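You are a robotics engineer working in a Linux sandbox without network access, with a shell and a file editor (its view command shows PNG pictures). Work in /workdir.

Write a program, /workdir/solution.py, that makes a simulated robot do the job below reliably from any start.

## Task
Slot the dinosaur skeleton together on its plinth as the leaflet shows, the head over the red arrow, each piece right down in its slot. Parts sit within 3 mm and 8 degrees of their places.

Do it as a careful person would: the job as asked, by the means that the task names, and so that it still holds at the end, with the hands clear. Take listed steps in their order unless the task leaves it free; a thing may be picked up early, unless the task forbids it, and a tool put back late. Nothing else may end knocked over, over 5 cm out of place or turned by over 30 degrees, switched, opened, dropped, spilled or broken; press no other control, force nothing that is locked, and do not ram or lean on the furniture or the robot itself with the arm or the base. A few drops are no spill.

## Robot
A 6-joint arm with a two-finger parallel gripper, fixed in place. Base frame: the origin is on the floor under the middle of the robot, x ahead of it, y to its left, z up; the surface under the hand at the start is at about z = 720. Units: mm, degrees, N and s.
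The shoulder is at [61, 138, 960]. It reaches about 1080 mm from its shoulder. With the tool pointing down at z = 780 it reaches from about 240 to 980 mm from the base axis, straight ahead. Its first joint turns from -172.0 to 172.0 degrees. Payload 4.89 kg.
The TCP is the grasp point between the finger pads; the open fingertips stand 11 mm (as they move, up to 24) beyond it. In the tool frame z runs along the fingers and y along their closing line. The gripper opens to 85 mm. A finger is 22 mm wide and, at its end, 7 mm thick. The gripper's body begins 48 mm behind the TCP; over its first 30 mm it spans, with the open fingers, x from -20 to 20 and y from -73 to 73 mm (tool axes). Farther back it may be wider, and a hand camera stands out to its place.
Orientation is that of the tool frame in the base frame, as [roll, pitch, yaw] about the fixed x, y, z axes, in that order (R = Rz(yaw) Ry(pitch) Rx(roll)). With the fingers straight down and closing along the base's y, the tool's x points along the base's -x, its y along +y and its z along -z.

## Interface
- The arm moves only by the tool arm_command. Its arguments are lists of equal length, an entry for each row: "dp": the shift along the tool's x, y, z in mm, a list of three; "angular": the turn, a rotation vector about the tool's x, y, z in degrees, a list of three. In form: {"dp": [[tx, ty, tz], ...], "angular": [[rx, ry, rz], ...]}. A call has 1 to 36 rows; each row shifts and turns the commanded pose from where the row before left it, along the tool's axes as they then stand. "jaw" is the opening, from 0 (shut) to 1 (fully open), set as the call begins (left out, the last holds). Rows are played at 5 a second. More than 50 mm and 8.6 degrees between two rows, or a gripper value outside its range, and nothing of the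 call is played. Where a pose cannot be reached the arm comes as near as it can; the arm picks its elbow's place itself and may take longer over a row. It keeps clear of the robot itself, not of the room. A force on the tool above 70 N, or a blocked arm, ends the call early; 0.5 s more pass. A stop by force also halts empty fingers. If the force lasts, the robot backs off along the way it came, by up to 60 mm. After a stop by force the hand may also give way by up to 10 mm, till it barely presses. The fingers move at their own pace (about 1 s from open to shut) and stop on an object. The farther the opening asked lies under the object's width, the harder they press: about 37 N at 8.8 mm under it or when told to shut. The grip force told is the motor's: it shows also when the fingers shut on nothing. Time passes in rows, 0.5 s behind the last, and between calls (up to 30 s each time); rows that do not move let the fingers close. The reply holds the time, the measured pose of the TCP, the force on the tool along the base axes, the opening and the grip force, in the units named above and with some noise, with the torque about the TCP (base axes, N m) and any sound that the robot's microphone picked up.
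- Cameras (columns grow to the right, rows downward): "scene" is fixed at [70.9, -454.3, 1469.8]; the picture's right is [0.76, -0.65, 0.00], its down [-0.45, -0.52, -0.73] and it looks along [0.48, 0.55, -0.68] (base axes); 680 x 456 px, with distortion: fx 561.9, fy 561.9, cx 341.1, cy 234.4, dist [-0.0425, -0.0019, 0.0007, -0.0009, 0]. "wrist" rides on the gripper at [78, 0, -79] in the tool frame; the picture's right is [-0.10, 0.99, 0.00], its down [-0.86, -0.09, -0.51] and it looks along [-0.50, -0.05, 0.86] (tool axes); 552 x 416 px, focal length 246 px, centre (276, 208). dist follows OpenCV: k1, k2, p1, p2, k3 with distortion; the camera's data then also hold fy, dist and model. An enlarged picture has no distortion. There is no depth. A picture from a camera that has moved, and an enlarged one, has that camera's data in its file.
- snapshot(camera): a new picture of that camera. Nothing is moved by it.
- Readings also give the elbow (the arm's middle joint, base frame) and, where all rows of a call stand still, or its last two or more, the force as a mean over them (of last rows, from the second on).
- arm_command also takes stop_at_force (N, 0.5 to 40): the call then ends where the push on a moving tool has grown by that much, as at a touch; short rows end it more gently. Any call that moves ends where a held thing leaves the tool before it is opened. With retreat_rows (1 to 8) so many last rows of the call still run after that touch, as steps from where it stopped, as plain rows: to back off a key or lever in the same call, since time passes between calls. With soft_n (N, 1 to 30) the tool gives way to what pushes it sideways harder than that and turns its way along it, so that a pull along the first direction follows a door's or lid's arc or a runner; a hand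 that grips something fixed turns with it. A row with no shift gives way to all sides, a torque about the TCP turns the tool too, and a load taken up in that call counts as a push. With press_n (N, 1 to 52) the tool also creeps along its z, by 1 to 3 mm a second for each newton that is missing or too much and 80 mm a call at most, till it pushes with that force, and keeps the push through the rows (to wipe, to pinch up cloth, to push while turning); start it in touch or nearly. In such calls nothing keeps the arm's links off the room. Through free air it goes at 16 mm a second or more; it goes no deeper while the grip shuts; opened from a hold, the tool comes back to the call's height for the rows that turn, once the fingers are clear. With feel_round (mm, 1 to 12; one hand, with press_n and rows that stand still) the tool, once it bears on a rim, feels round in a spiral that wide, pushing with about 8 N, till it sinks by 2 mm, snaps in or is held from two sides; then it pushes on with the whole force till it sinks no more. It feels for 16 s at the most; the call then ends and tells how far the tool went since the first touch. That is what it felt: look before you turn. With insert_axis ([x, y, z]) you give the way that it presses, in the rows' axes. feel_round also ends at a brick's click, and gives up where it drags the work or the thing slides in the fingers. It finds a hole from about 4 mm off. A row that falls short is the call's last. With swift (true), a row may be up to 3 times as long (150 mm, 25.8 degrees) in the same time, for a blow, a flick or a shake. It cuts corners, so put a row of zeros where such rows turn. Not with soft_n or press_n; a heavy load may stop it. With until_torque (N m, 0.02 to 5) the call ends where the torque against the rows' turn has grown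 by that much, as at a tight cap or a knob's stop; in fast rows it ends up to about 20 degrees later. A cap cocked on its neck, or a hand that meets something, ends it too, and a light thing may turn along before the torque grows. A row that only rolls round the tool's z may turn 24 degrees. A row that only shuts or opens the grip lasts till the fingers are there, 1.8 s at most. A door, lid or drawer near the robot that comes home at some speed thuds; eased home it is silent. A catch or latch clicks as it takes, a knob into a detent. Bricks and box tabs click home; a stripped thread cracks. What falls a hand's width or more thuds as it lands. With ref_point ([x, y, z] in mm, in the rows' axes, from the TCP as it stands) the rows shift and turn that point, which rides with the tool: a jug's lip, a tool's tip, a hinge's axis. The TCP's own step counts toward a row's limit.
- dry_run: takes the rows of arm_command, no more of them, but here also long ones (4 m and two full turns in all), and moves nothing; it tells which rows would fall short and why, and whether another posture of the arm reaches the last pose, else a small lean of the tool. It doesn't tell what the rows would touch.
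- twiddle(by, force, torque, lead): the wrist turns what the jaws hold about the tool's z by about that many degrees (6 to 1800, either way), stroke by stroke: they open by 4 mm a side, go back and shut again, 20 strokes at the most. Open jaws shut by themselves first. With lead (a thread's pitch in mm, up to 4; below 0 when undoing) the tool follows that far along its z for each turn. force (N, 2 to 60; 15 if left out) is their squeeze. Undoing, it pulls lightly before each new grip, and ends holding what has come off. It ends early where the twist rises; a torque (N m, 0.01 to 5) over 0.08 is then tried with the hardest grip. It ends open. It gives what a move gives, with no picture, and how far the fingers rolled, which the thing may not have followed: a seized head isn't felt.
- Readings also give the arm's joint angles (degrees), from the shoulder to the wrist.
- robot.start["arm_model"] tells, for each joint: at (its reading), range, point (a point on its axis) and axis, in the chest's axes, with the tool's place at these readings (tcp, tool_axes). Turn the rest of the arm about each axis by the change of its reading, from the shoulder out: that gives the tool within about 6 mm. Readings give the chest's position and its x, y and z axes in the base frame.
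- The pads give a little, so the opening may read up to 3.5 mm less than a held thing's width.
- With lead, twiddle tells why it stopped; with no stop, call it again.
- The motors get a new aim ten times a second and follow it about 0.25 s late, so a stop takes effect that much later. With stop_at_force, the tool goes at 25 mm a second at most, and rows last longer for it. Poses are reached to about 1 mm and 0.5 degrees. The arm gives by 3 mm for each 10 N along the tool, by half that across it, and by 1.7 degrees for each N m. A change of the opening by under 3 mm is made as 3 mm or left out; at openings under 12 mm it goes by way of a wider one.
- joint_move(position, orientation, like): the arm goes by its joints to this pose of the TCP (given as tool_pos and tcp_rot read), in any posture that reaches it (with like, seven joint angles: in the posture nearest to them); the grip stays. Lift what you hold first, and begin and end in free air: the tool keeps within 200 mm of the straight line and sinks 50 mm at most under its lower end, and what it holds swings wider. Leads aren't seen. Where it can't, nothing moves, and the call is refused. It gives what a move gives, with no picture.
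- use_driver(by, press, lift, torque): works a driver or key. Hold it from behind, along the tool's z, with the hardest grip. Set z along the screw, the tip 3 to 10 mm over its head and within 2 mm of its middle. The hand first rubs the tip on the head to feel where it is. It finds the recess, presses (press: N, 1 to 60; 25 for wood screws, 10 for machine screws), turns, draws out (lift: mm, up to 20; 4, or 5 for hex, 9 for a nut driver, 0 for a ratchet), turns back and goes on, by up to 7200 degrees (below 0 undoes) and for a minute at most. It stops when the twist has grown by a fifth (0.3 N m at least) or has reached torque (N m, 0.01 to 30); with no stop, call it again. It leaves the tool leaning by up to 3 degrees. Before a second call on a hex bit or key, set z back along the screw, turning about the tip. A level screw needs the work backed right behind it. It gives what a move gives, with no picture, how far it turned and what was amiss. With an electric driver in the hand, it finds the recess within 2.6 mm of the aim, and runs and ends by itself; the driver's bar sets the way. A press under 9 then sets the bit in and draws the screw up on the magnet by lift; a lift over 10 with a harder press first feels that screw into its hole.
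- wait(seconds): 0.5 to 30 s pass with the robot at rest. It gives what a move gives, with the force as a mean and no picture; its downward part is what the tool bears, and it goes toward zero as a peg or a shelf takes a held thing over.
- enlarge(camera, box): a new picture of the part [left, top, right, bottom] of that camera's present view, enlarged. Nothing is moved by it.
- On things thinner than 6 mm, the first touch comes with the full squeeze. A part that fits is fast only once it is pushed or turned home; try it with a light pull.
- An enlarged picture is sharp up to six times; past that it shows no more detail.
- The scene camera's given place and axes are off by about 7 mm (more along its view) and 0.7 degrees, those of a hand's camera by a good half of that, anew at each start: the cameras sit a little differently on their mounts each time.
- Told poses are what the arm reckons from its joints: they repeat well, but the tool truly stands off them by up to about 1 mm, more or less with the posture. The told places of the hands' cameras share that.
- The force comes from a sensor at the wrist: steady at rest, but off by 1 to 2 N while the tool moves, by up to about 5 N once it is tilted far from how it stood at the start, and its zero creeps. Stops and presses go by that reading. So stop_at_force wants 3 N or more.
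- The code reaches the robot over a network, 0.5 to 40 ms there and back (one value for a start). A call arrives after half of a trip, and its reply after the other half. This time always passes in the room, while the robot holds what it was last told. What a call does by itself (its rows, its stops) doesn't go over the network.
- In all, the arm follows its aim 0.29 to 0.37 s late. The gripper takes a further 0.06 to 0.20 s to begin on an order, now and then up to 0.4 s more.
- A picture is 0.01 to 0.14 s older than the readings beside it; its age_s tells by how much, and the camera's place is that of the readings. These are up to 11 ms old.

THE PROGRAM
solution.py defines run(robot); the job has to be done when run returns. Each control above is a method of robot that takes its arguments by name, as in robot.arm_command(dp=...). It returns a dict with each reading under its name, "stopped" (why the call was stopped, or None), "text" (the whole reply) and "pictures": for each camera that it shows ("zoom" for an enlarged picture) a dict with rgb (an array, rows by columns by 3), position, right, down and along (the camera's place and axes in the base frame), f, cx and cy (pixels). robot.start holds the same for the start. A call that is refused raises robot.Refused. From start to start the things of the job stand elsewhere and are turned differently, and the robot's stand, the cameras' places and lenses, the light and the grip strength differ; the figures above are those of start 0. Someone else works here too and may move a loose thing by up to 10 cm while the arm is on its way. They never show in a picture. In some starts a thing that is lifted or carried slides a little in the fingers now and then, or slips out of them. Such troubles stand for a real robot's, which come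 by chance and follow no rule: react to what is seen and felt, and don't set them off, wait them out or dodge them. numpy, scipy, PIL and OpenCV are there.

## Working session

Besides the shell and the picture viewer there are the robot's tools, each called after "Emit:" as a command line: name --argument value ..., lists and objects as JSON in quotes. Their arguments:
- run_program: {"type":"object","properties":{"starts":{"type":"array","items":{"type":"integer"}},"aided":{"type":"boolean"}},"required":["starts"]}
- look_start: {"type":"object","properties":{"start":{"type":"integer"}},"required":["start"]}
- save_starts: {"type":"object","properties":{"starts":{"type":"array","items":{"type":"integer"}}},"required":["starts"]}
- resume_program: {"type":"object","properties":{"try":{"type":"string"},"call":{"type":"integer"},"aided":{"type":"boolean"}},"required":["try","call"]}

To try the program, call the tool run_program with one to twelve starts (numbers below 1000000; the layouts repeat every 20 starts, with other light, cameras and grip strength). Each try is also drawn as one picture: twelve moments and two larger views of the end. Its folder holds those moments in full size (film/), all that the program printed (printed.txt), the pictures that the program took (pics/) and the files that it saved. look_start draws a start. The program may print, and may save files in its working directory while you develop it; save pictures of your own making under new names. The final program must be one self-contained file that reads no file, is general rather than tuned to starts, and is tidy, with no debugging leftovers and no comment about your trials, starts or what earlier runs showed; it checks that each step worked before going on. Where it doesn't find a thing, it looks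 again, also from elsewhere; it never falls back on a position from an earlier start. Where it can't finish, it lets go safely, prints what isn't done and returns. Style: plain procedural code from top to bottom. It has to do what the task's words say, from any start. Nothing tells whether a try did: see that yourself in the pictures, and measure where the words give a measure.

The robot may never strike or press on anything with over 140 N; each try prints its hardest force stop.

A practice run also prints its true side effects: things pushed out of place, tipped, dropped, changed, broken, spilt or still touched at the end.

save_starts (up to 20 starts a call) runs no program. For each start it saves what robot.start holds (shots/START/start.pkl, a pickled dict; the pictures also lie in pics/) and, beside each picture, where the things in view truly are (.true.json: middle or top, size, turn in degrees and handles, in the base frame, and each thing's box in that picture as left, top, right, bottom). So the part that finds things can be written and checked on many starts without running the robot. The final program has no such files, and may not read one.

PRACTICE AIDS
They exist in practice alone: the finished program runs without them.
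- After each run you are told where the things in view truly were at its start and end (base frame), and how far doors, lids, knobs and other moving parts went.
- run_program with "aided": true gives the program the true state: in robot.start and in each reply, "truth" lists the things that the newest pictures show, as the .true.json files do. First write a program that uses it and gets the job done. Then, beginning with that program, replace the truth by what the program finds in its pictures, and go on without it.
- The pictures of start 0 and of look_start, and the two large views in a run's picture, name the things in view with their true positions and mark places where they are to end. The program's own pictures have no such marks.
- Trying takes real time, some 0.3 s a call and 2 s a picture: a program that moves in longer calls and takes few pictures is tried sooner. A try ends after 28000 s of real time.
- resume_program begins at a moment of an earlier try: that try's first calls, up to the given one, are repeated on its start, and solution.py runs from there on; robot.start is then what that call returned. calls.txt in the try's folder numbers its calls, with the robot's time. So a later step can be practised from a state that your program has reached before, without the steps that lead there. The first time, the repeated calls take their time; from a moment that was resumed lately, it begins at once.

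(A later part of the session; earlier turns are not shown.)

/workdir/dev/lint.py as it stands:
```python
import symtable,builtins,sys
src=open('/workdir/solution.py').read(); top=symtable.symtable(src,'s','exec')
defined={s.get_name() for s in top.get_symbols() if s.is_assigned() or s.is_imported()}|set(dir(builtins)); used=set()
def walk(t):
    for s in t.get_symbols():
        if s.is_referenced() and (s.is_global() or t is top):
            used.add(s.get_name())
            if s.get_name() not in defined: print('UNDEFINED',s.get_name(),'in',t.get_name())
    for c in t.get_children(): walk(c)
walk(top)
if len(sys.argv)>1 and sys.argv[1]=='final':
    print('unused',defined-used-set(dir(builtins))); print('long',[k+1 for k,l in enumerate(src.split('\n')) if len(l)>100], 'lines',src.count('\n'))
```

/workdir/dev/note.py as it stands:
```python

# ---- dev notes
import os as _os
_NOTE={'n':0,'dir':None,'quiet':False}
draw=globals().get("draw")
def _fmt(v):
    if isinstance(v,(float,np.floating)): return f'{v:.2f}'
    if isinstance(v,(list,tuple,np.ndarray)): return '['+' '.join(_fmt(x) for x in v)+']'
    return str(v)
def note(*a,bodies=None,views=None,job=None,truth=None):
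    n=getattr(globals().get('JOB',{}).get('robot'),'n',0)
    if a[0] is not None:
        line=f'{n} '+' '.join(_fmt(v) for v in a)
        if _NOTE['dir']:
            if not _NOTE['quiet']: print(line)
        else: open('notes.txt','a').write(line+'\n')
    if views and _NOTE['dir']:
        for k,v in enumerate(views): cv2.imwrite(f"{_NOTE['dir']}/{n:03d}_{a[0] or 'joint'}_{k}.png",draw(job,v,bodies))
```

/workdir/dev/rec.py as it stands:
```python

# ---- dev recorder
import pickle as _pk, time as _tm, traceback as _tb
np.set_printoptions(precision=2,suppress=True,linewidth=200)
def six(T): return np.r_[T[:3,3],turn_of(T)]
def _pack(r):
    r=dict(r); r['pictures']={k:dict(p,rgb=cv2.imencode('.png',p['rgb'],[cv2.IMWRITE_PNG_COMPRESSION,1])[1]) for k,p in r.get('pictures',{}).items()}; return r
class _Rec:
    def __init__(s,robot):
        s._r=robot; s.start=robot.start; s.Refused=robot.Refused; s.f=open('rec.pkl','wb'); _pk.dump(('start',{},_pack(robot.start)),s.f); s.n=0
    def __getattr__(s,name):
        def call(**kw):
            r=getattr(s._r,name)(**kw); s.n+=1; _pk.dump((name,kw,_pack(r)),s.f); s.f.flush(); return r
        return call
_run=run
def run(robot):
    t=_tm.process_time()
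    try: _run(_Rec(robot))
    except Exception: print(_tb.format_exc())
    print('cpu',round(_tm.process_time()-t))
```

```bash
cd /workdir && ls && wc -l src/* && cat dev/build.sh && cat src/00_head* src/20_geom*
```

```text
__pycache__
dev
mont.py
pics
runs
shots
solution.py
src
start0
tmp
   12 src/00_head.py
   47 src/10_models.py
  232 src/20_geom.py
  225 src/30_vision.py
  112 src/40_robot.py
  131 src/50_calib.py
  294 src/60_find.py
  312 src/70_pick.py
  320 src/80_place.py
   84 src/90_run.py
 1769 total
#!/bin/bash
cd /workdir
if [ "$1" = final ]; then cat src/*.py | grep -v '#D$' > solution.py
else cat src/*.py dev/note.py "$@" dev/rec.py > solution.py; fi
python3 -m py_compile solution.py
python3 dev/lint.py "$1"
"""Slots the dinosaur skeleton together on its plinth.

Every part of the kit is a flat plate of known outline, so each is found and measured by fitting its
edges in the pictures. The plinth gives the kit's size and calibrates both cameras. Poses are 4 x 4
matrices in the base frame; units are mm, degrees and N.
"""
from itertools import product

import cv2
import numpy as np
from scipy.spatial.transform import Rotation

THICKNESS = 5.97
PLINTH_SIZE = (260.0, 120.3, 19.4)
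PLINTH_SLOTS = ((77.0, 6.4, 71.9), (-77.0, 6.4, 89.2))  # place along the plinth, width, length
ARROW = ((95.7, -19.1), (124.4, 0.0), (95.7, 19.1))
PLINTH_SLOT_DEPTH = 13.2
LEGS, LEG_PLACE = ("foreleg", "hind leg"), 77.0
JOINT_DEPTH = 27.0  # how far two slotted plates slide into one another, at most
HOVER = JOINT_DEPTH + 14  # how far over its seat a piece is held to be measured
# The leaflet's order, with each piece's place along the skeleton.
STEPS = (("foreleg", 77.0), ("hind leg", -77.0), ("backbone", 0.0), ("large rib", -10.3),
         ("large rib", 10.7), ("medium rib", -31.8), ("medium rib", 31.8), ("small rib", -52.9),
         ("small rib", 53.0), ("tail bone", -104.0), ("tail bone", -129.2), ("tail bone", -154.2),
         ("frill", 109.8), ("horns", 136.7))
# Where the fingertips may take each kind of piece, in its outline's axes.
GRIPS = {"foreleg": [(0, 80)], "hind leg": [(0, 80)], "backbone": [(15, 7)],
         "large rib": [(0, 76.5)], "medium rib": [(0, 66)], "small rib": [(0, 55)],
         "tail bone": [(0, 28.5)], "frill": [(0, 44)], "horns": [(14, 30), (-14, 30)]}
# Where a fallen piece may be pinched by its edges: x, y, the closing line's angle, and the width.
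PINCHES = {"foreleg": [(28.3, 57, 15, 19), (26, 19, 0, 19), (16, 89, 90, 33)],
           "hind leg": [(37.3, 56, 10, 19), (34.6, 19, 0, 19), (14, 89, 90, 33)],
           "backbone": [(0, 17, 90, 35), (42, 13, 81, 36), (-42, 13, 99, 37), (92, 3, 88, 34),
                        (-92, 3, 97, 34)],
           "large rib": [(0, 82, 0, 16), (39, 27, 15, 9)],
           "medium rib": [(0, 71.3, 0, 16), (32.5, 24, 15, 9)],
           "small rib": [(0, 60, 0, 16), (26, 14, 5, 9)],
           "tail bone": [(0, 21, 0, 39), (0, 33, 0, 16), (0, 20, 90, 40)],
           "frill": [(0, 62, 0, 50), (0, 50, 0, 79), (0, 35, 90, 70)],
           "horns": [(0, 48, 0, 51), (0, 8, 0, 29), (19.5, 38, -12, 9)]}
STEEPEST_LEAN = 57.0  # of the tool from the vertical
LANES = (-155.0, 105.0)  # across the board: the ways past the racks and the skeleton
CARRYING_HEIGHT = 30.0
LEAFLET_FOOT = 180.0  # across the board; the leaflet leans back from there
PLINTH_TOP_GUESS = 746.0
RACK_HEIGHT = 17.0
BOARD_SIZE = (320.0, 790.0)  # across and along, at most
SKELETON_HEIGHT = 160.0
ARM_GIVE = 0.4  # mm for each newton along the tool
ROCKING_TORQUE = 140.0  # N mm about a leg, from which on the backbone may lift off the other
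COLOURS = {  # hue from, hue to, saturation from, saturation to
    "foreleg": (125, 200, 0.25, 1), "hind leg": (62, 135, 0.3, 1), "backbone": (22, 55, 0.2, 0.8),
    "large rib": (-20, 21, 0.45, 1), "medium rib": (8, 35, 0.55, 1), "small rib": (25, 62, 0.55, 1),
    "frill": (195, 245, 0.25, 1), "horns": (10, 80, 0.02, 0.6), "tail bone": (250, 352, 0.22, 1),
}
# The grid over the board on which loose pieces are looked for, in the work frame, and the
# directions of edge that are told apart there.
GRID_CORNER, GRID_CELL, GRID_SIZE = (-240, -495, -12), 3.0, (160, 331, 60)
TANGENTS = np.array([way / np.linalg.norm(way) for way in np.array([*np.ndindex(3, 3, 3)])[:13] - 1])
PROBE_WEIGHTS = np.repeat([1 / 90, 0.35 / 30, -0.3 / 30], [90, 30, 30])  # rim, face, surroundings

X, Y, Z = np.eye(3)


# ---------------------------------------------------------------- poses

def pose(axes=np.eye(3), origin=(0, 0, 0)):
    matrix = np.eye(4)
    matrix[:3, :3], matrix[:3, 3] = axes, origin
    return matrix


def shift(*vector):
    return pose(origin=vector)


def turn(vector):
    return pose(Rotation.from_rotvec(vector, degrees=True).as_matrix())


def inverse(matrix):
    return pose(matrix[:3, :3].T, -matrix[:3, :3].T @ matrix[:3, 3])


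def apply(matrix, points):
    return np.asarray(points) @ matrix[:3, :3].T + matrix[:3, 3]


def turn_of(matrix):
    return Rotation.from_matrix(matrix[:3, :3]).as_rotvec(degrees=True)


def nudged(matrix, change, pivot=np.zeros(3)):
    """The pose shifted by change[:3] and turned by change[3:] about a pivot, in its own axes."""
    return matrix @ shift(*(pivot + change[:3])) @ turn(change[3:]) @ shift(*-pivot)


def unit(vectors):
    return vectors / np.maximum(np.linalg.norm(vectors, axis=-1, keepdims=True), 1e-9)


def heading(vector):
    return np.degrees(np.arctan2(vector[1], vector[0]))


def wrapped(angle):
    return (angle + 180) % 360 - 180


def pointing_down(position, yaw):
    """A tool pose with the fingers down; the hand camera then looks toward the heading yaw."""
    return shift(*position) @ turn(yaw * Z) @ pose(np.diag([-1.0, 1.0, -1.0]))


# ---------------------------------------------------------------- shapes

def parse_outline(text):
    return np.array([pair.split(",") for pair in text.split()], float)


def rectangle(middle_x, length, width):
    return np.array([(-1, -1), (1, -1), (1, 1), (-1, 1)]) * (length / 2, width / 2) + (middle_x, 0)


def inside(shape, points):
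    """Which of the points (x, y) lie within a plate's outline."""
    a, b = shape["sides"]
    x, y = points[:, :1], points[:, 1:2]
    spans = (a[:, 1] > y) != (b[:, 1] > y)
    cut = a[:, 0] + (y - a[:, 1]) * (b[:, 0] - a[:, 0]) / (b[:, 1] - a[:, 1] + 1e-12)
    return (spans & (x < cut)).sum(1) % 2 == 1


def crossings(kind, x):
    """The heights at which a piece's outline crosses the vertical at x."""
    a, b = KIT[kind]["sides"]
    spans = (a[:, 0] > x) != (b[:, 0] > x)
    a, b = a[spans], b[spans]
    return a[:, 1] + (x - a[:, 0]) * (b[:, 1] - a[:, 1]) / (b[:, 0] - a[:, 0])


def make_shape(loops, thickness, marks=(), spacing=1.5, bevel=0.14):
    """A plate between z = -thickness / 2 and +thickness / 2, with sample points on its edges.

    The first loop runs anticlockwise and holes clockwise; marks are printed on the +z face. An edge
    sample is a point, its tangent and the normals of the two faces that meet there.
    """
    half, edges = thickness / 2, []
    for number, loop in enumerate([*loops, *marks]):
        corners = np.c_[loop, np.zeros(len(loop))]
        sides = np.roll(corners, -1, 0) - corners
        normals = np.cross(unit(sides), Z)
        for corner, side, normal, before in zip(corners, sides, normals, np.roll(normals, 1, 0)):
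            count = round(np.linalg.norm(side) / spacing)
            for point in corner + np.outer((np.arange(count) + 0.5) / max(count, 1), side):
                if number >= len(loops):
                    edges.append((point + half * Z, unit(side), Z, Z))
                else:
                    edges += [(point + half * face - bevel * (face + normal), unit(side), face,
                               normal) for face in (Z, -Z)]
            if number < len(loops) and np.cross(before, normal)[2] > 0:
                edges += [(corner + z * half * Z, Z, before, normal) for z in (-0.4, 0.4)]
    shape = {"half": half, "edges": np.array(edges), "outline": loops[0],
             "sides": (np.vstack(loops), np.vstack([np.roll(loop, -1, 0) for loop in loops])),
             "low": loops[0].min(0), "high": loops[0].max(0)}
    points = np.random.default_rng(0).uniform(shape["low"], shape["high"], (1500, 2))
    deep = np.all([inside(shape, points + 1.5 * way[:2]) for way in (X, -X, Y, -Y)], 0)
    shape["face"] = np.c_[points, np.zeros(len(points))][deep][:150]
    return shape


def make_kit():
    kit = {"backbone": make_shape([parse_outline(BACKBONE_OUTLINE)], THICKNESS, spacing=2.0)}
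    for kind, text in HALF_OUTLINES.items():
        right = parse_outline(text)
        kit[kind] = make_shape([np.vstack([right, right[::-1] * (-1, 1)])], THICKNESS)
    slots = [rectangle(*slot)[::-1] for slot in PLINTH_SLOTS]
    kit["plinth"] = make_shape([rectangle(0, *PLINTH_SIZE[:2]), *slots], PLINTH_SIZE[2],
                               [np.array(ARROW)], spacing=3.0, bevel=0)
    return kit


KIT = make_kit()


def hidden_by(shape, placing, points, eye):
    """Which points a plate hides from the eye; placing maps the plate's axes to the base frame."""
    back = np.linalg.inv(placing)
    start = apply(back, points)
    ray = apply(back, eye) - start + 1e-9
    bounds = np.array([[*shape["low"] - 1, -shape["half"]], [*shape["high"] + 1, shape["half"]]])
    cuts = (bounds[:, None] - start) / ray
    near, far = np.maximum(cuts.min(0).max(1), 0), np.minimum(cuts.max(0).min(1), 1)
    hidden = near < far
    if hidden.any():
        first = (start + ray * near[:, None])[hidden, :2]
        run = (ray * (far - near)[:, None])[hidden, None, :2]
        a, b = shape["sides"]
        side, gap = b - a, a - first[:, None]
        cross = run[..., 0] * side[:, 1] - run[..., 1] * side[:, 0] + 1e-12
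        on_run = (gap[..., 0] * side[:, 1] - gap[..., 1] * side[:, 0]) / cross
        on_side = (gap[..., 0] * run[..., 1] - gap[..., 1] * run[..., 0]) / cross
        crossed = (abs(on_run - 0.5) < 0.5) & (abs(on_side - 0.5) < 0.5)
        hidden[hidden] = crossed.any(1) | inside(shape, first)
    return hidden


def fingertip_reach(opening):
    """How far the fingertips stand beyond the TCP: they swing on links as the jaws open."""
    return np.sqrt(57.2 ** 2 - (opening / 2 - 5.5) ** 2) - 33.0


def plate(loop, thickness):
    return {"half": thickness / 2, "low": np.min(loop, 0), "high": np.max(loop, 0),
            "sides": (np.array(loop), np.roll(loop, -1, 0))}


def hand_plates(tool, opening, margin):
    """The gripper as a few plates, each with its placing."""
    side = opening / 2 - 0.3 * margin
    tip = fingertip_reach(opening) + margin
    pad, finger = side + 7 + 1.3 * margin, side + 13.5 + 1.3 * margin
    parts = [([(side, tip), (side, tip - 39), (pad, tip - 39), (pad, tip)], 22),
             ([(pad, tip - 6), (pad, tip - 45), (finger, tip - 45), (finger, tip - 8)], 16),
             ([(side, tip - 38), (3, -95), (21, -95), (finger + 1, tip - 38)], 39),
             ([(finger, tip - 38), (30, -90), (side + 62, -70), (side + 31, tip - 46)], 27),
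             ([(0, -48), (0, -300), (45, -300), (45, -80), (22, -48)], 42),
             ([(0, -90), (0, -300), (45, -300), (45, -90)], 90)]
    return [(plate(loop, width + 2 * margin), tool @ pose(np.c_[way * Y, Z, way * X]))
            for loop, width in parts for way in (1, -1)]


def arm_plates(tool, opening, margin):
    """The gripper, its camera and the arm's wrist as plates, each with its placing."""
    wrist = apply(tool, -242 * Z)
    outward = (wrist - 60 * X)[:2]
    bearing = heading(outward) - np.degrees(np.arcsin(min(131 / np.linalg.norm(outward), 1)))
    left = apply(turn(bearing * Z), Y)
    back = unit(np.cross(left, tool[:3, 2]))
    return hand_plates(tool, opening, margin) + [
        (plate(rectangle(20, 164 + 2 * margin, 40 + 2 * margin), 52 + 2 * margin),
         tool @ shift(0, 0, -100)),
        (plate(rectangle(100, 130, 250), 130),
         pose(np.c_[back, left, np.cross(back, left)], wrist - 65 * left))]
```

```bash
cd /workdir && cut -c1-200 src/10_models* | head -80; cat src/30_vision*
```

```text
# Outlines of the kit's plates in mm at nominal size. The cross pieces are symmetric: their right
# halves are given, with y up from the foot.
HALF_OUTLINES = {
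    "foreleg": """
        12.5,73 21.2,53.9 19.3,30.6 16.4,17.5 16.3,1.4 17.8,0 34.1,0 35.6,1.4 35.7,17 31.7,30.7
        38.5,53.8 35.7,78.8 21.3,103.9 11.7,105.9 5.2,105.7 3.2,102.6 3.2,92.4""",
    "hind leg": """
        15.5,73.1 29.8,54 27.9,31 25,17.4 25,1.9 26.2,0 42.9,0 44.4,1.5 44.3,17.7 40.4,30.8
        47.2,54 44.4,79 26.5,104 12.7,105.9 5.2,105.9 3.2,102.9 3.2,92.6""",
    "large rib": """
        3.2,60.6 3.2,50.1 5.1,47.1 10.4,47.2 11.5,48.4 12.1,54.7 14.2,55.1 20.8,50.4 27.7,42.5
        31.8,34.9 35.2,24.6 36.9,12.5 35.9,1.3 37.1,0 43.4,0 44.7,1.4 45.4,13.9 43.7,27.8
        39.2,41.8 32.1,53.9 23.8,62.5 12.1,69.7 11.4,72.1 8.5,73 7.6,85.7 3.7,89.5""",
    "medium rib": """
        3.2,49.9 3.2,39.5 5.1,36.5 10,36.5 11.4,37.5 11.7,42.9 14,43.7 18.8,39.9 24.2,32.7
        27.9,24.2 29.4,16.9 29.7,9.6 28.6,1.3 30.2,0 36.5,0 37.8,1.6 38.7,12.3 37.1,24.6 33.7,35.4
        27.5,46 20.7,52.8 12.1,58.4 11.4,61 8.8,62.5 7.4,74.6 4.4,78.7""",
    "small rib": """
        3.2,38.4 3.2,27.9 5.1,25 10.3,25 11.4,26 11.8,29.7 14.1,30.5 16.7,27.8 20,22.2 21.8,15.5
        21.9,8.1 20.4,1.4 21.7,0 28.3,0 29.8,1.3 30.9,11 29.9,21.3 26.2,31.6 20.9,39.2 12,46.5
        11.5,49.3 8.7,51 7.9,63.5 4,67.4""",
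    "tail bone": """
        3.2,12.5 3.2,2.9 5.2,0 11.4,0 12.6,1.3 12.6,12.5 19.6,18.8 19.2,20.9 8.5,25.6 6.7,36.6
        2.8,39.5""",
    "frill": """
        3.2,14.5 3.2,2.9 5.2,0 18.5,0 19.9,2.7 25.7,6.3 31.3,11.4 35.8,17.9 38.2,24.6 42.7,26.4
        44.8,29.9 43.6,34.7 37.9,37.9 36.7,41.8 39.6,46.2 38.6,51 34.2,53.4 29.3,52.1 25.2,56.4
        24.7,62.3 21.1,65.2 16.8,64.8 13.8,62 6.5,63.7 5,67.2 1.5,69.4""",
    "horns": """
        3.2,12.3 3.2,2.8 5.1,0 13.2,0 15.2,17 23.8,32.3 25.7,52.2 24.7,53.2 21.3,53.3 14.7,35.6
        5.5,27.5""",
}
# The backbone has x toward the head and its origin midway between the ends of its two leg slots.
BACKBONE_OUTLINE = """
    -207.2,-27.8 -206.2,-28.8 -182.6,-28.8 -142.3,-20.6 -106.4,-14.3 -82.2,-13.5 -80.2,-10.4
    -80.2,0.1 -73.9,0.1 -73.9,-9.8 -72.7,-12.4 -39.2,-4.8 -0.1,1 39.1,-4.8 72.7,-12.4 73.9,-10.4
    73.9,0 80.1,0 80.3,-10.6 82.1,-13.3 102,-13.4 125.8,-25 148.5,-28.8 182.8,-28.9 188.5,-22.1
    176.3,-17.6 176.5,-15.4 187.3,-15.6 195.7,-20.3 197.8,-19.5 195.2,-6 182.8,5.7 179.4,25.7
    177.8,26 170.3,10.7 163.5,9.8 149,16.5 141.4,17.7 140,15.6 139.9,6.6 133.5,6.7 133.5,15.3
    131.2,19.1 125.1,20.1 115,19.7 113,16.9 112.9,8 106.6,8 106.6,16.7 104.8,19.2 100,19.3 78,21.9
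    57.1,26.9 56.3,25.4 56.2,16.8 49.9,16.7 49.7,25.1 47.2,29.5 36.9,32.1 35.1,29.8 34.9,20.9
    28.7,20.9 28.6,29.6 26.2,33 15.5,34.2 14,31.9 13.9,23 7.7,23 7.5,32.1 5.7,34.8 -0.1,35.2
    -5.5,34.9 -7.2,32.3 -7,23.3 -13.3,23.3 -13.5,32 -15.3,34.4 -26.3,33.6 -28.4,30.4 -28.6,21.8
    -34.9,21.7 -35.2,30.5 -36.5,33 -47.5,30.7 -49.6,26.7 -49.8,18.1 -56.2,17.9 -56,26.3 -57.3,28.4
    -75.9,24.6 -98.1,18.4 -100.7,14 -100.9,5.6 -107.2,5.5 -107.2,13.6 -109.5,15.5 -123.5,11.4
    -126,6.3 -126,-1.9 -132.4,-1.8 -132.3,6.6 -133.5,8.4 -148.5,3.8 -150.9,-1.5 -150.9,-9.9
    -157.5,-9.9 -157.5,-1.1 -158.5,0.3 -182.7,-7.7 -207.1,-23.1"""
# ---------------------------------------------------------------- pictures

def told_pose(picture):
    u, _, v = np.linalg.svd(np.array([picture[axis] for axis in ("right", "down", "along")]).T)
    return pose(u @ v, picture["position"])


def make_view(picture, mount, tool, opening):
    """A picture with what is needed to measure in it; mount corrects its camera's told pose."""
    rgb = np.asarray(picture["rgb"], np.float32)
    tone = cv2.GaussianBlur(60 * np.log(rgb + 45), (0, 0), 0.8)
    noise = np.median(np.linalg.norm(tone[:, 2:] - tone[:, :-2], axis=2)) / 2
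    return {"rgb": rgb, "tone": tone, "noise": max(noise, 0.15), "told": told_pose(picture),
            "mount": mount, "f": picture["f"], "tool": tool,
            "centre": np.array([picture["cx"], picture["cy"]]) - 0.5,
            "hand": hand_plates(tool, opening, 1.5)}


def camera_pose(view):
    return view["told"] @ view["mount"]["pose"]


def project(view, points):
    """Pixels and depths of points in the base frame."""
    seen = apply(inverse(camera_pose(view)), points)
    depth = np.maximum(seen[..., 2], 1.0)
    return seen[..., :2] / depth[..., None] * view["f"] + view["centre"], depth


def in_picture(view, pixels, margin=3):
    rows, columns = view["rgb"].shape[:2]
    return ((pixels >= margin) & (pixels < (columns - 1 - margin, rows - 1 - margin))).all(-1)


def read_pixels(image, pixels):
    pixels = pixels.astype(np.float32)
    return cv2.remap(image, pixels[..., 0], pixels[..., 1], cv2.INTER_LINEAR,
                     borderMode=cv2.BORDER_REPLICATE)


def look_up(image, pixels, *layer):
    """The values at the nearest pixels; the border's stand for all that lie outside."""
    columns = np.clip(pixels[..., 0] + 0.5, 0, image.shape[1] - 1).astype(int)
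    rows = np.clip(pixels[..., 1] + 0.5, 0, image.shape[0] - 1).astype(int)
    return image[(rows, columns, *layer)]


def direction_bin(x, y):
    return np.round(np.arctan2(y, x) * 12 / np.pi).astype(int) % 12


def edge_distances(view):
    """For twelve directions of an edge's normal, each pixel's distance to such an edge."""
    if "distances" not in view:
        dx, dy = (cv2.Sobel(view["tone"], cv2.CV_32F, *way) / 8 for way in ((1, 0), (0, 1)))
        xx, yy, xy = (dx * dx).sum(2), (dy * dy).sum(2), (dx * dy).sum(2)
        angle = np.arctan2(2 * xy, xx - yy) / 2
        strength = 20 * np.sqrt(np.hypot(xx - yy, 2 * xy)) / view["noise"]
        gx, gy = strength * np.cos(angle), strength * np.sin(angle)
        edges = cv2.Canny(gx.astype(np.int16), gy.astype(np.int16), 55, 90, L2gradient=True) > 0
        bins = direction_bin(gx, gy)
        layers = [~(edges & ((bins - k + 1) % 12 <= 2)) for k in range(12)]
        distances = np.dstack([cv2.distanceTransform(layer.astype(np.uint8), cv2.DIST_L2, 3)
                               for layer in layers])
        distances[[0, -1]] = distances[:, [0, -1]] = 200
        view["distances"] = np.minimum(distances, 200).astype(np.float16)
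    return view["distances"]


# ---------------------------------------------------------------- fitting plates to pictures

def placing_of(job, body, view):
    """Maps a body's nominal outline to the base frame. A held body's pose is in the tool frame."""
    place = view["tool"] @ body["pose"] if body.get("held") else body["pose"]
    return place @ np.diag([job["scale"]] * 3 + [1])


def unhidden(job, body, view, points):
    """Which points of a body lie in the picture, clear of the hand and of all known bodies."""
    eye = camera_pose(view)[:3, 3]
    clear = in_picture(view, project(view, points)[0])
    if not body.get("held"):
        clear &= points[:, 2] > body.get("hidden below", -np.inf)
    bodies = [body] + [other for other in job["skeleton"] + job["loose"]
                       if other is not body and not other["kind"] == body["kind"] == "plinth"]
    plates = [(KIT[other["kind"]], placing_of(job, other, view)) for other in bodies]
    for shape, placing in plates + view["hand"]:
        clear[clear] = ~hidden_by(shape, placing, points[clear], eye)
    return clear


def visible_edges(job, body, view):
    """A body's edge samples that show in a view: points, pixels, normals, depths, silhouette."""
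    placing = placing_of(job, body, view)
    points, tangents, first, second = KIT[body["kind"]]["edges"].transpose(1, 0, 2)
    to_eye = unit(apply(np.linalg.inv(placing), camera_pose(view)[:3, 3]) - points)
    facing = np.c_[(to_eye * first).sum(1), (to_eye * second).sum(1)]
    silhouette = facing[:, 0] * facing[:, 1] < 0
    pixels, depth = project(view, apply(placing, points))
    along = project(view, apply(placing, points + tangents))[0] - pixels
    per_mm = view["f"] / depth
    narrowest = facing.min(1) * 2 * KIT[body["kind"]]["half"] * per_mm
    keep = silhouette | ((narrowest > 3) & (tangents[:, 2] == 0))
    keep &= np.linalg.norm(along, axis=1) > 0.3 * per_mm
    if body["kind"] == "plinth":
        keep &= first[:, 2] > 0
    keep[keep] = unhidden(job, body, view, apply(placing, points + 0.25 * (first + second))[keep])
    normals = unit(along[:, ::-1] * (1, -1))
    return points[keep], pixels[keep], normals[keep], depth[keep], silhouette[keep]


def match_edges(job, body, view, reach):
    """Pairs each visible edge sample with the likeliest edge within reach pixels of it."""
    points, pixels, normals, _, silhouette = visible_edges(job, body, view)
    offsets, found = np.zeros(len(points)), np.zeros(len(points), bool)
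    if len(points):
        steps = np.arange(-reach - 1, reach + 1.01, 0.5)
        line = pixels[:, None] + normals[:, None] * steps[:, None]
        along = (normals[:, ::-1] * (1, -1))[:, None]
        profile = sum(read_pixels(view["tone"], line + k * along) for k in (-1.5, 0, 1.5)) / 3
        slope = np.linalg.norm(profile[:, 2:] - profile[:, :-2], axis=2)
        left, middle, right = slope[:, :-2], slope[:, 1:-1], slope[:, 2:]
        peaks = (middle > left) & (middle >= right) & (middle > 2.2 * view["noise"])
        merit = peaks * np.sqrt(middle) * np.exp(-(steps[2:-2] / reach) ** 2)
        best = np.arange(len(points)), merit.argmax(1)
        bend = np.minimum((left - 2 * middle + right)[best], -1e-6)
        offsets, found = steps[2:-2][best[1]] + 0.25 * (left - right)[best] / bend, peaks[best]
    return {"body": body, "view": view, "points": points[found], "normals": normals[found],
            "pixels": (pixels + normals * offsets[:, None])[found],
            "offsets": np.where(found, offsets, np.inf), "silhouette": silhouette}


def free(node, spread, pivot=np.zeros(3)):
    """Frees a body's or a mount's pose for a fit, with the expected error in its own axes."""
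    return {"node": node, "start": node["pose"].copy(), "spread": np.array(spread, float),
            "pivot": np.array(pivot, float)}


def solve(job, matches, freedoms, softness=1.0, fit_scale=False):
    """Robust least squares on matched edges; changes the freed poses and, if asked, the scale."""
    size = 6 * len(freedoms) + 1
    prior = np.r_[np.concatenate([f["spread"] for f in freedoms]), 0.05 if fit_scale else 1e-7]
    for _ in range(4):
        normal = np.diag(prior ** -2)
        pull = np.zeros(size)
        for k, freedom in enumerate(freedoms):
            moved, pivot = inverse(freedom["start"]) @ freedom["node"]["pose"], freedom["pivot"]
            pull[6 * k:6 * k + 6] = -np.r_[apply(moved, pivot) - pivot, turn_of(moved)]
        pull = normal @ pull
        for match in matches:
            body, view, normals = match["body"], match["view"], match["normals"]
            to_camera = inverse(camera_pose(view)) @ placing_of(job, body, view)
            seen = apply(to_camera, match["points"])
            ray, per_mm = seen[:, :2] / seen[:, 2:], view["f"] / seen[:, 2]
            error = ((match["pixels"] - ray * view["f"] - view["centre"]) * normals).sum(1)
            in_camera = np.c_[normals, -(normals * ray).sum(1)] * per_mm[:, None]
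            in_body = in_camera @ to_camera[:3, :3] / job["scale"]
            rows = np.zeros((len(error), size))
            rows[:, -1] = (in_body * match["points"]).sum(1)
            for k, freedom in enumerate(freedoms):
                if freedom["node"] is body:
                    arm = match["points"] * job["scale"] - freedom["pivot"]
                    rows[:, 6 * k:6 * k + 6] = np.c_[in_body, np.radians(np.cross(arm, in_body))]
                elif freedom["node"] is view["mount"]:
                    twist = np.radians(np.cross(seen, in_camera))
                    rows[:, 6 * k:6 * k + 6] = -np.c_[in_camera, twist]
            noise = np.hypot(0.4, 0.1 * per_mm) * softness
            weight = 1 / (noise ** 2 + error ** 2) / 4
            normal += rows.T @ (rows * weight[:, None])
            pull += rows.T @ (weight * error)
        change = np.linalg.solve(normal, pull)
        job["scale"] += change[-1]
        for k, freedom in enumerate(freedoms):
            node = freedom["node"]
            node["pose"] = nudged(node["pose"], change[6 * k:6 * k + 6], freedom["pivot"])
    return np.linalg.inv(normal)


def refine(job, bodies, views, freedoms, reaches=(4, 3, 2, 2), fit_scale=False):
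    for reach in reaches:
        matches = [match_edges(job, body, view, reach) for body in bodies for view in views]
        covariance = solve(job, matches, freedoms, reach / 2, fit_scale)
    return covariance


def support(job, body, views):
    """The share of a body's visible edge samples that lie on edges in the pictures."""
    hits = total = 0
    for view in views:
        depth = project(view, placing_of(job, body, view)[:3, 3])[1]
        match = match_edges(job, body, view, 2)
        weight = np.where(match["silhouette"], 1.0, 0.4)
        hits += weight[abs(match["offsets"]) < np.hypot(0.8, 0.2 * view["f"] / depth)].sum()
        total += weight.sum()
    return hits / (total + 5)


def align(job, body, views, span, pivot=np.zeros(3), count=3000):
    """Moves a body, by up to span in its own axes, to where its edges best meet the pictures'."""
    random, span = np.random.default_rng(0), np.array(span, float)
    samples = []
    for view in views:
        points, _, normals, depth, _ = visible_edges(job, body, view)
        if len(points) > 10:
            some = random.permutation(len(points))[:160]
            samples.append((view, points[some] * job["scale"] - pivot,
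                            direction_bin(*normals[some].T), view["f"] / depth.mean()))
    if not samples:
        return
    best = np.zeros((1, 6))
    for share in (1, 0.3, 0.12, 0.05):
        changes = best[random.integers(len(best), size=count)]
        changes = np.vstack([best, changes + share * span * random.uniform(-1, 1, (count, 6))])
        turns = Rotation.from_rotvec(changes[:, 3:], degrees=True).as_matrix()
        cost = 0
        for view, points, bins, per_mm in samples:
            moved = points @ turns.transpose(0, 2, 1) + (changes[:, :3] + pivot)[:, None]
            pixels = project(view, apply(placing_of(job, body, view), moved / job["scale"]))[0]
            cap = 1.5 + 0.3 * share * span[:3].max() * per_mm
            gaps = look_up(edge_distances(view), pixels, bins).astype(np.float32)
            cost = cost + np.minimum(gaps / cap, 1).sum(1)
        best = changes[np.argsort(cost)[:round(30 * share) + 2]]
    body["pose"] = nudged(body["pose"], best[0], pivot)
```

```bash
cd /workdir && cat src/40_robot* src/50_calib*
```

```text
# ---------------------------------------------------------------- the robot

def tool_pose(job):
    reading = job["reading"]
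    axes = Rotation.from_euler("xyz", reading["tcp_rot"], degrees=True).as_matrix()
    return pose(axes, reading["tool_pos"])


def tool_yaw(tool):
    """The heading of a tool pose, whatever its lean."""
    axes = tool[:3, :3] * (-1, 1, -1)
    return np.degrees(np.arctan2(axes[1, 0] - axes[0, 1], axes[0, 0] + axes[1, 1]))


def path_between(start, end, step, twist=8):
    """Poses from start to end, eased at both ends. The wrist never turns through the back."""
    yaws = tool_yaw(start), tool_yaw(end)
    first, last = (turn(-yaw * Z) @ pose(tool[:3, :3]) for yaw, tool in zip(yaws, (start, end)))
    lean, run = turn_of(inverse(first) @ last), end[:3, 3] - start[:3, 3]
    angle = abs(yaws[1] - yaws[0]) + np.linalg.norm(lean)
    count = max(int(np.ceil(max(np.linalg.norm(run) / step, angle / twist))), 1)
    slow = step < 10 or (count < 2 and np.linalg.norm(run) < 10)
    paces = [1] * count if slow else [0.4] + [1] * (count - 1) + [0.45, 0.15]
    return [shift(*(start[:3, 3] + share * run)) @ turn((yaws[0] + share * (yaws[1] - yaws[0])) * Z)
            @ first @ turn(share * lean) for share in np.cumsum(paces) / count]


def rows_of(poses):
    steps = [inverse(before) @ after for before, after in zip(poses, poses[1:])]
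    return {"dp": [step[:3, 3].tolist() for step in steps],
            "angular": [turn_of(step).tolist() for step in steps]}


def in_reach(job, *targets):
    """Whether the arm could go through these poses."""
    poses = [tool_pose(job)]
    for target in targets:
        path = path_between(poses[-1], target, 40)
        poses += path[::-len(path) // 6][::-1]
    return "would fall short" not in job["robot"].dry_run(**rows_of(poses))["text"]


def move(job, *targets, step=40, settle=1, **options):
    """Moves the tool through the target poses; False if a force or a lost load stopped it."""
    poses = [tool_pose(job)]
    for target in targets:
        poses += path_between(poses[-1], target, step)
    poses += poses[-1:] * settle
    for first in range(0, len(poses) - 1, 36):
        job["reading"] = job["robot"].arm_command(**rows_of(poses[first:first + 37]), **options)
        if job["reading"]["stopped"]:
            return False
    return True


def move_by(job, vector, **options):
    return move(job, shift(*vector) @ tool_pose(job), **options)


def clear_height(job):
    """The height of the TCP at which the fingers pass over the finished skeleton."""
    return job["work"][2, 3] + SKELETON_HEIGHT * job["scale"] + 40


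def travel(job, target, load=0.0, **options):
    """Goes to a pose up, across and down, with the fingers and their load clear of the skeleton."""
    here = tool_pose(job)
    height = clear_height(job) + load
    if np.linalg.norm((target - here)[:2, 3]) < 3:
        return move(job, target, **options)
    corners = [shift(0, 0, height - end[2, 3]) @ end for end in (here, target)
               if end[2, 3] < height - 1]
    return move(job, *corners, target, **options)


def set_jaws(job, opening):
    move(job, settle=2, jaw=opening / 85)


def look(job, camera, points=None, margin=15):
    """A new view, enlarged on the given points; None if they are not in the camera's field."""
    robot, tool, mount = job["robot"], tool_pose(job), job["mounts"][camera]
    whole = robot.start["pictures"][camera]
    size = np.array(whole["rgb"].shape[1::-1])
    if points is None:
        picture = dict(robot.snapshot(camera=camera)["pictures"][camera])
        if picture.get("dist") is not None:
            f, cx, cy = picture["f"], picture["cx"], picture["cy"]
            matrix = np.array([[f, 0, cx], [0, f, cy], [0, 0, 1]])
            picture["rgb"] = cv2.undistort(picture["rgb"], matrix, np.array(picture["dist"]))
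    else:
        told = tool @ job["hand camera"] if camera == "wrist" else told_pose(whole)
        lens = {"told": told, "mount": mount, "f": whole["f"], "centre": (whole["cx"], whole["cy"])}
        pixels, depth = project(lens, points)
        border = margin * whole["f"] / depth.mean()
        low, high = np.clip([pixels.min(0) - border, pixels.max(0) + border], 0, size)
        if (high - low).min() < 8:
            return None
        least = max(1 / 6, whole["f"] / depth.mean() / 3)  # at most three pixels to the mm
        span = size * min(max(*(high - low) / size, least), 0.95)
        corner = np.clip((low + high - span) / 2, 0, size - span)
        box = [int(value) for value in (*corner, *(corner + span))]
        picture = robot.enlarge(camera=camera, box=box)["pictures"]["zoom"]
    return make_view(picture, mount, tool, job["reading"]["opening"])


def corners_of(job, body):
    """The corners of a body's outline in the base frame."""
    outline = KIT[body["kind"]]["outline"]
    return apply(placing_of(job, body, {"tool": tool_pose(job)}), np.c_[outline, 0 * outline[:, 0]])


# ---------------------------------------------------------------- the plinth and the cameras

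def plinth_guesses(view, top):
    """Likely poses of the plinth, from matching its pattern in the view as seen from above."""
    cell, corner = 4.0, np.array([50.0, -850.0])
    columns, rows = np.meshgrid(np.arange(290), np.arange(425))
    ground = np.dstack([corner[0] + cell * columns, corner[1] + cell * rows, 0 * rows + top])
    pixels = project(view, ground)[0]
    red, green, blue = np.log(read_pixels(view["rgb"], pixels) + 20).transpose(2, 0, 1)
    plan = np.dstack([green, 2 * (red - green), 2 * (green - blue)])
    plan[~in_picture(view, pixels)] = plan.mean((0, 1))
    offsets = np.dstack([*np.meshgrid(*[np.arange(-42, 43) * cell] * 2), np.zeros((85, 85))])
    found = []
    for yaw in range(0, 360, 4):
        x, y, _ = apply(turn(-yaw * Z), offsets).transpose(2, 0, 1)
        beyond = np.maximum(abs(x) - PLINTH_SIZE[0] / 2, abs(y) - PLINTH_SIZE[1] / 2)
        pattern = np.where(beyond[..., None] < 0, (0.8, 0.2, 0.7), 0.0)
        for place, width, length in PLINTH_SLOTS:
            pattern[(abs(x - place) < width * 0.6) & (abs(y) < length / 2)] = (-0.2, 0.2, 0.5)
        pattern[(x > ARROW[0][0]) & (1.5 * abs(y) < ARROW[1][0] - x)] = (0.0, 1.8, 0.3)
        pattern = (pattern - pattern[beyond < 20].mean(0)) * (beyond < 20)[..., None]
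        scores = cv2.matchTemplate(plan, pattern.astype(np.float32), cv2.TM_CCOEFF_NORMED)
        _, score, _, at = cv2.minMaxLoc(scores)
        middle = corner + cell * (np.array(at) + 42)
        found.append((score, shift(*middle, top - PLINTH_SIZE[2] / 2) @ turn(yaw * Z)))
    peaks = [found[k] for k in range(len(found))
             if found[k][0] >= max(found[(k + n) % len(found)][0] for n in range(-4, 5))]
    return [guess for _, guess in sorted(peaks, key=lambda peak: -peak[0])[:4]]


def plinth_colour(job, plinth, view, points):
    """The median colour at some points of the plinth's top."""
    points = np.c_[points, np.full(len(points), PLINTH_SIZE[2] / 2)]
    pixels = project(view, apply(placing_of(job, plinth, view), points))[0]
    return np.median(look_up(view["rgb"], pixels), 0)


def fit_plinth(job, guess, view, span):
    """The plinth as one view alone places it, or None if it does not show there."""
    plinth = {"kind": "plinth", "pose": guess}
    align(job, plinth, [view], [span, span, span, 0, 0, 4], count=5000)
    refine(job, [plinth], [view], [free(plinth, [30, 30, 30, 1, 1, 3])], (8, 6, 4, 3, 2, 2))
    return plinth if support(job, plinth, [view]) > 0.6 else None


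def spot_plinth(job, camera, top):
    """Looks for the plinth, with its red arrow, anywhere in a camera's field.

    One view cannot tell size from distance, so the plinth is taken to be at the height top.
    """
    whole = look(job, camera)
    for guess in plinth_guesses(whole, top):
        view = look(job, camera, corners_of(job, {"kind": "plinth", "pose": guess}), margin=50)
        plinth = view and fit_plinth(job, guess, view, 25)
        if plinth:
            arrow = np.mean(ARROW, 0) + 0.3 * (ARROW - np.mean(ARROW, 0))
            here, there = (plinth_colour(job, plinth, view, way * arrow) + 5 for way in (1, -1))
            if here[0] / here[1] > 1.25 * there[0] / there[1]:
                eye, middle = camera_pose(view)[:3, 3], plinth["pose"][:3, 3]
                ratio = (eye[2] - top + PLINTH_SIZE[2] / 2) / (eye[2] - middle[2])
                plinth["pose"][:3, 3] = eye + ratio * (middle - eye)
                job["scale"] *= ratio
                return plinth
    return None


def find_plinth(job, top):
    """Finds the plinth with either camera, moving the arm about if it does not show."""
    for bearing in (None, 0, 35, -35, 65, -65):
        if bearing is not None:
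            move(job, turn(bearing * Z) @ pointing_down((520, 0, top + 340), 0))
        for camera in ("scene", "wrist"):
            plinth = spot_plinth(job, camera, top)
            if plinth:
                return plinth
    return None


def work_frame(job):
    """A frame on the board under the plinth: x across it, away from the robot, and z up."""
    plinth = job["plinth"]["pose"]
    across = plinth[:3, 1] * np.sign(plinth[:2, 1] @ plinth[:2, 3])
    foot = plinth[:3, 3] - job["scale"] * PLINTH_SIZE[2] / 2 * Z
    return shift(*foot) @ turn(heading(across) * Z)


def plinth_matches(job, views, span):
    """The plinth's edges in each view that shows it, wherever the camera's error puts them."""
    plinth = job["plinth"]
    fits = [(fit_plinth(job, plinth["pose"], view, span), view) for view in views if view]
    return [dict(match_edges(job, fit, view, 2), body=plinth) for fit, view in fits if fit]


def calibrate_hand_camera(job):
    """Finds the hand camera's mounting error, the plinth's pose and the kit's size together."""
    plinth, mount, work = job["plinth"], job["mounts"]["wrist"], work_frame(job)
    stations = [((0, 0, 240), 0, (0, 0)), ((0, 25, 175), 75, (0, 0)), ((0, 0, 190), 20, (20, 0)),
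                ((25, 0, 190), 0, (0, 18)), ((-50, 0, 180), 0, (0, -18)),
                ((0, 0, 190), -20, (-20, 0)), ((0, -25, 175), -75, (0, 0)),
                ((0, 0, 150), 0, (0, 0))]
    views = []
    for position, yaw, lean in stations:
        move(job, work @ pointing_down(position, yaw) @ turn([*lean, 0]), settle=2)
        views.append(look(job, "wrist", corners_of(job, plinth), margin=30))
    matches = plinth_matches(job, views, 35)
    if len(matches) < 6:
        return False
    plinth["pose"] = shift(*plinth["pose"][:3, 3]) @ turn(heading(plinth["pose"][:3, 0]) * Z)
    freedoms = [free(plinth, [50, 50, 50, 0.05, 0.05, 10]), free(mount, [8, 8, 8, 1, 1, 1])]
    for softness in (60, 15, 4):
        solve(job, matches, [dict(f, spread=f["spread"] * softness ** 0.5) for f in freedoms],
              softness, fit_scale=True)
    views = [match["view"] for match in matches]
    refine(job, [plinth], views, freedoms, fit_scale=True)
    return support(job, plinth, views) > 0.75


def calibrate_scene_camera(job, views):
    """Corrects the scene camera's pose so that it sees the plinth where the hand camera does."""
    plinth, mount = job["plinth"], job["mounts"]["scene"]
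    matches = plinth_matches(job, views, 35)
    if not matches:
        return False
    freedoms = [free(mount, [10, 10, 15, 1, 1, 1])]
    for softness in (60, 15, 4):
        solve(job, matches, freedoms, softness)
    views = [match["view"] for match in matches]
    refine(job, [plinth], views, freedoms)
    return support(job, plinth, views) > 0.55
```

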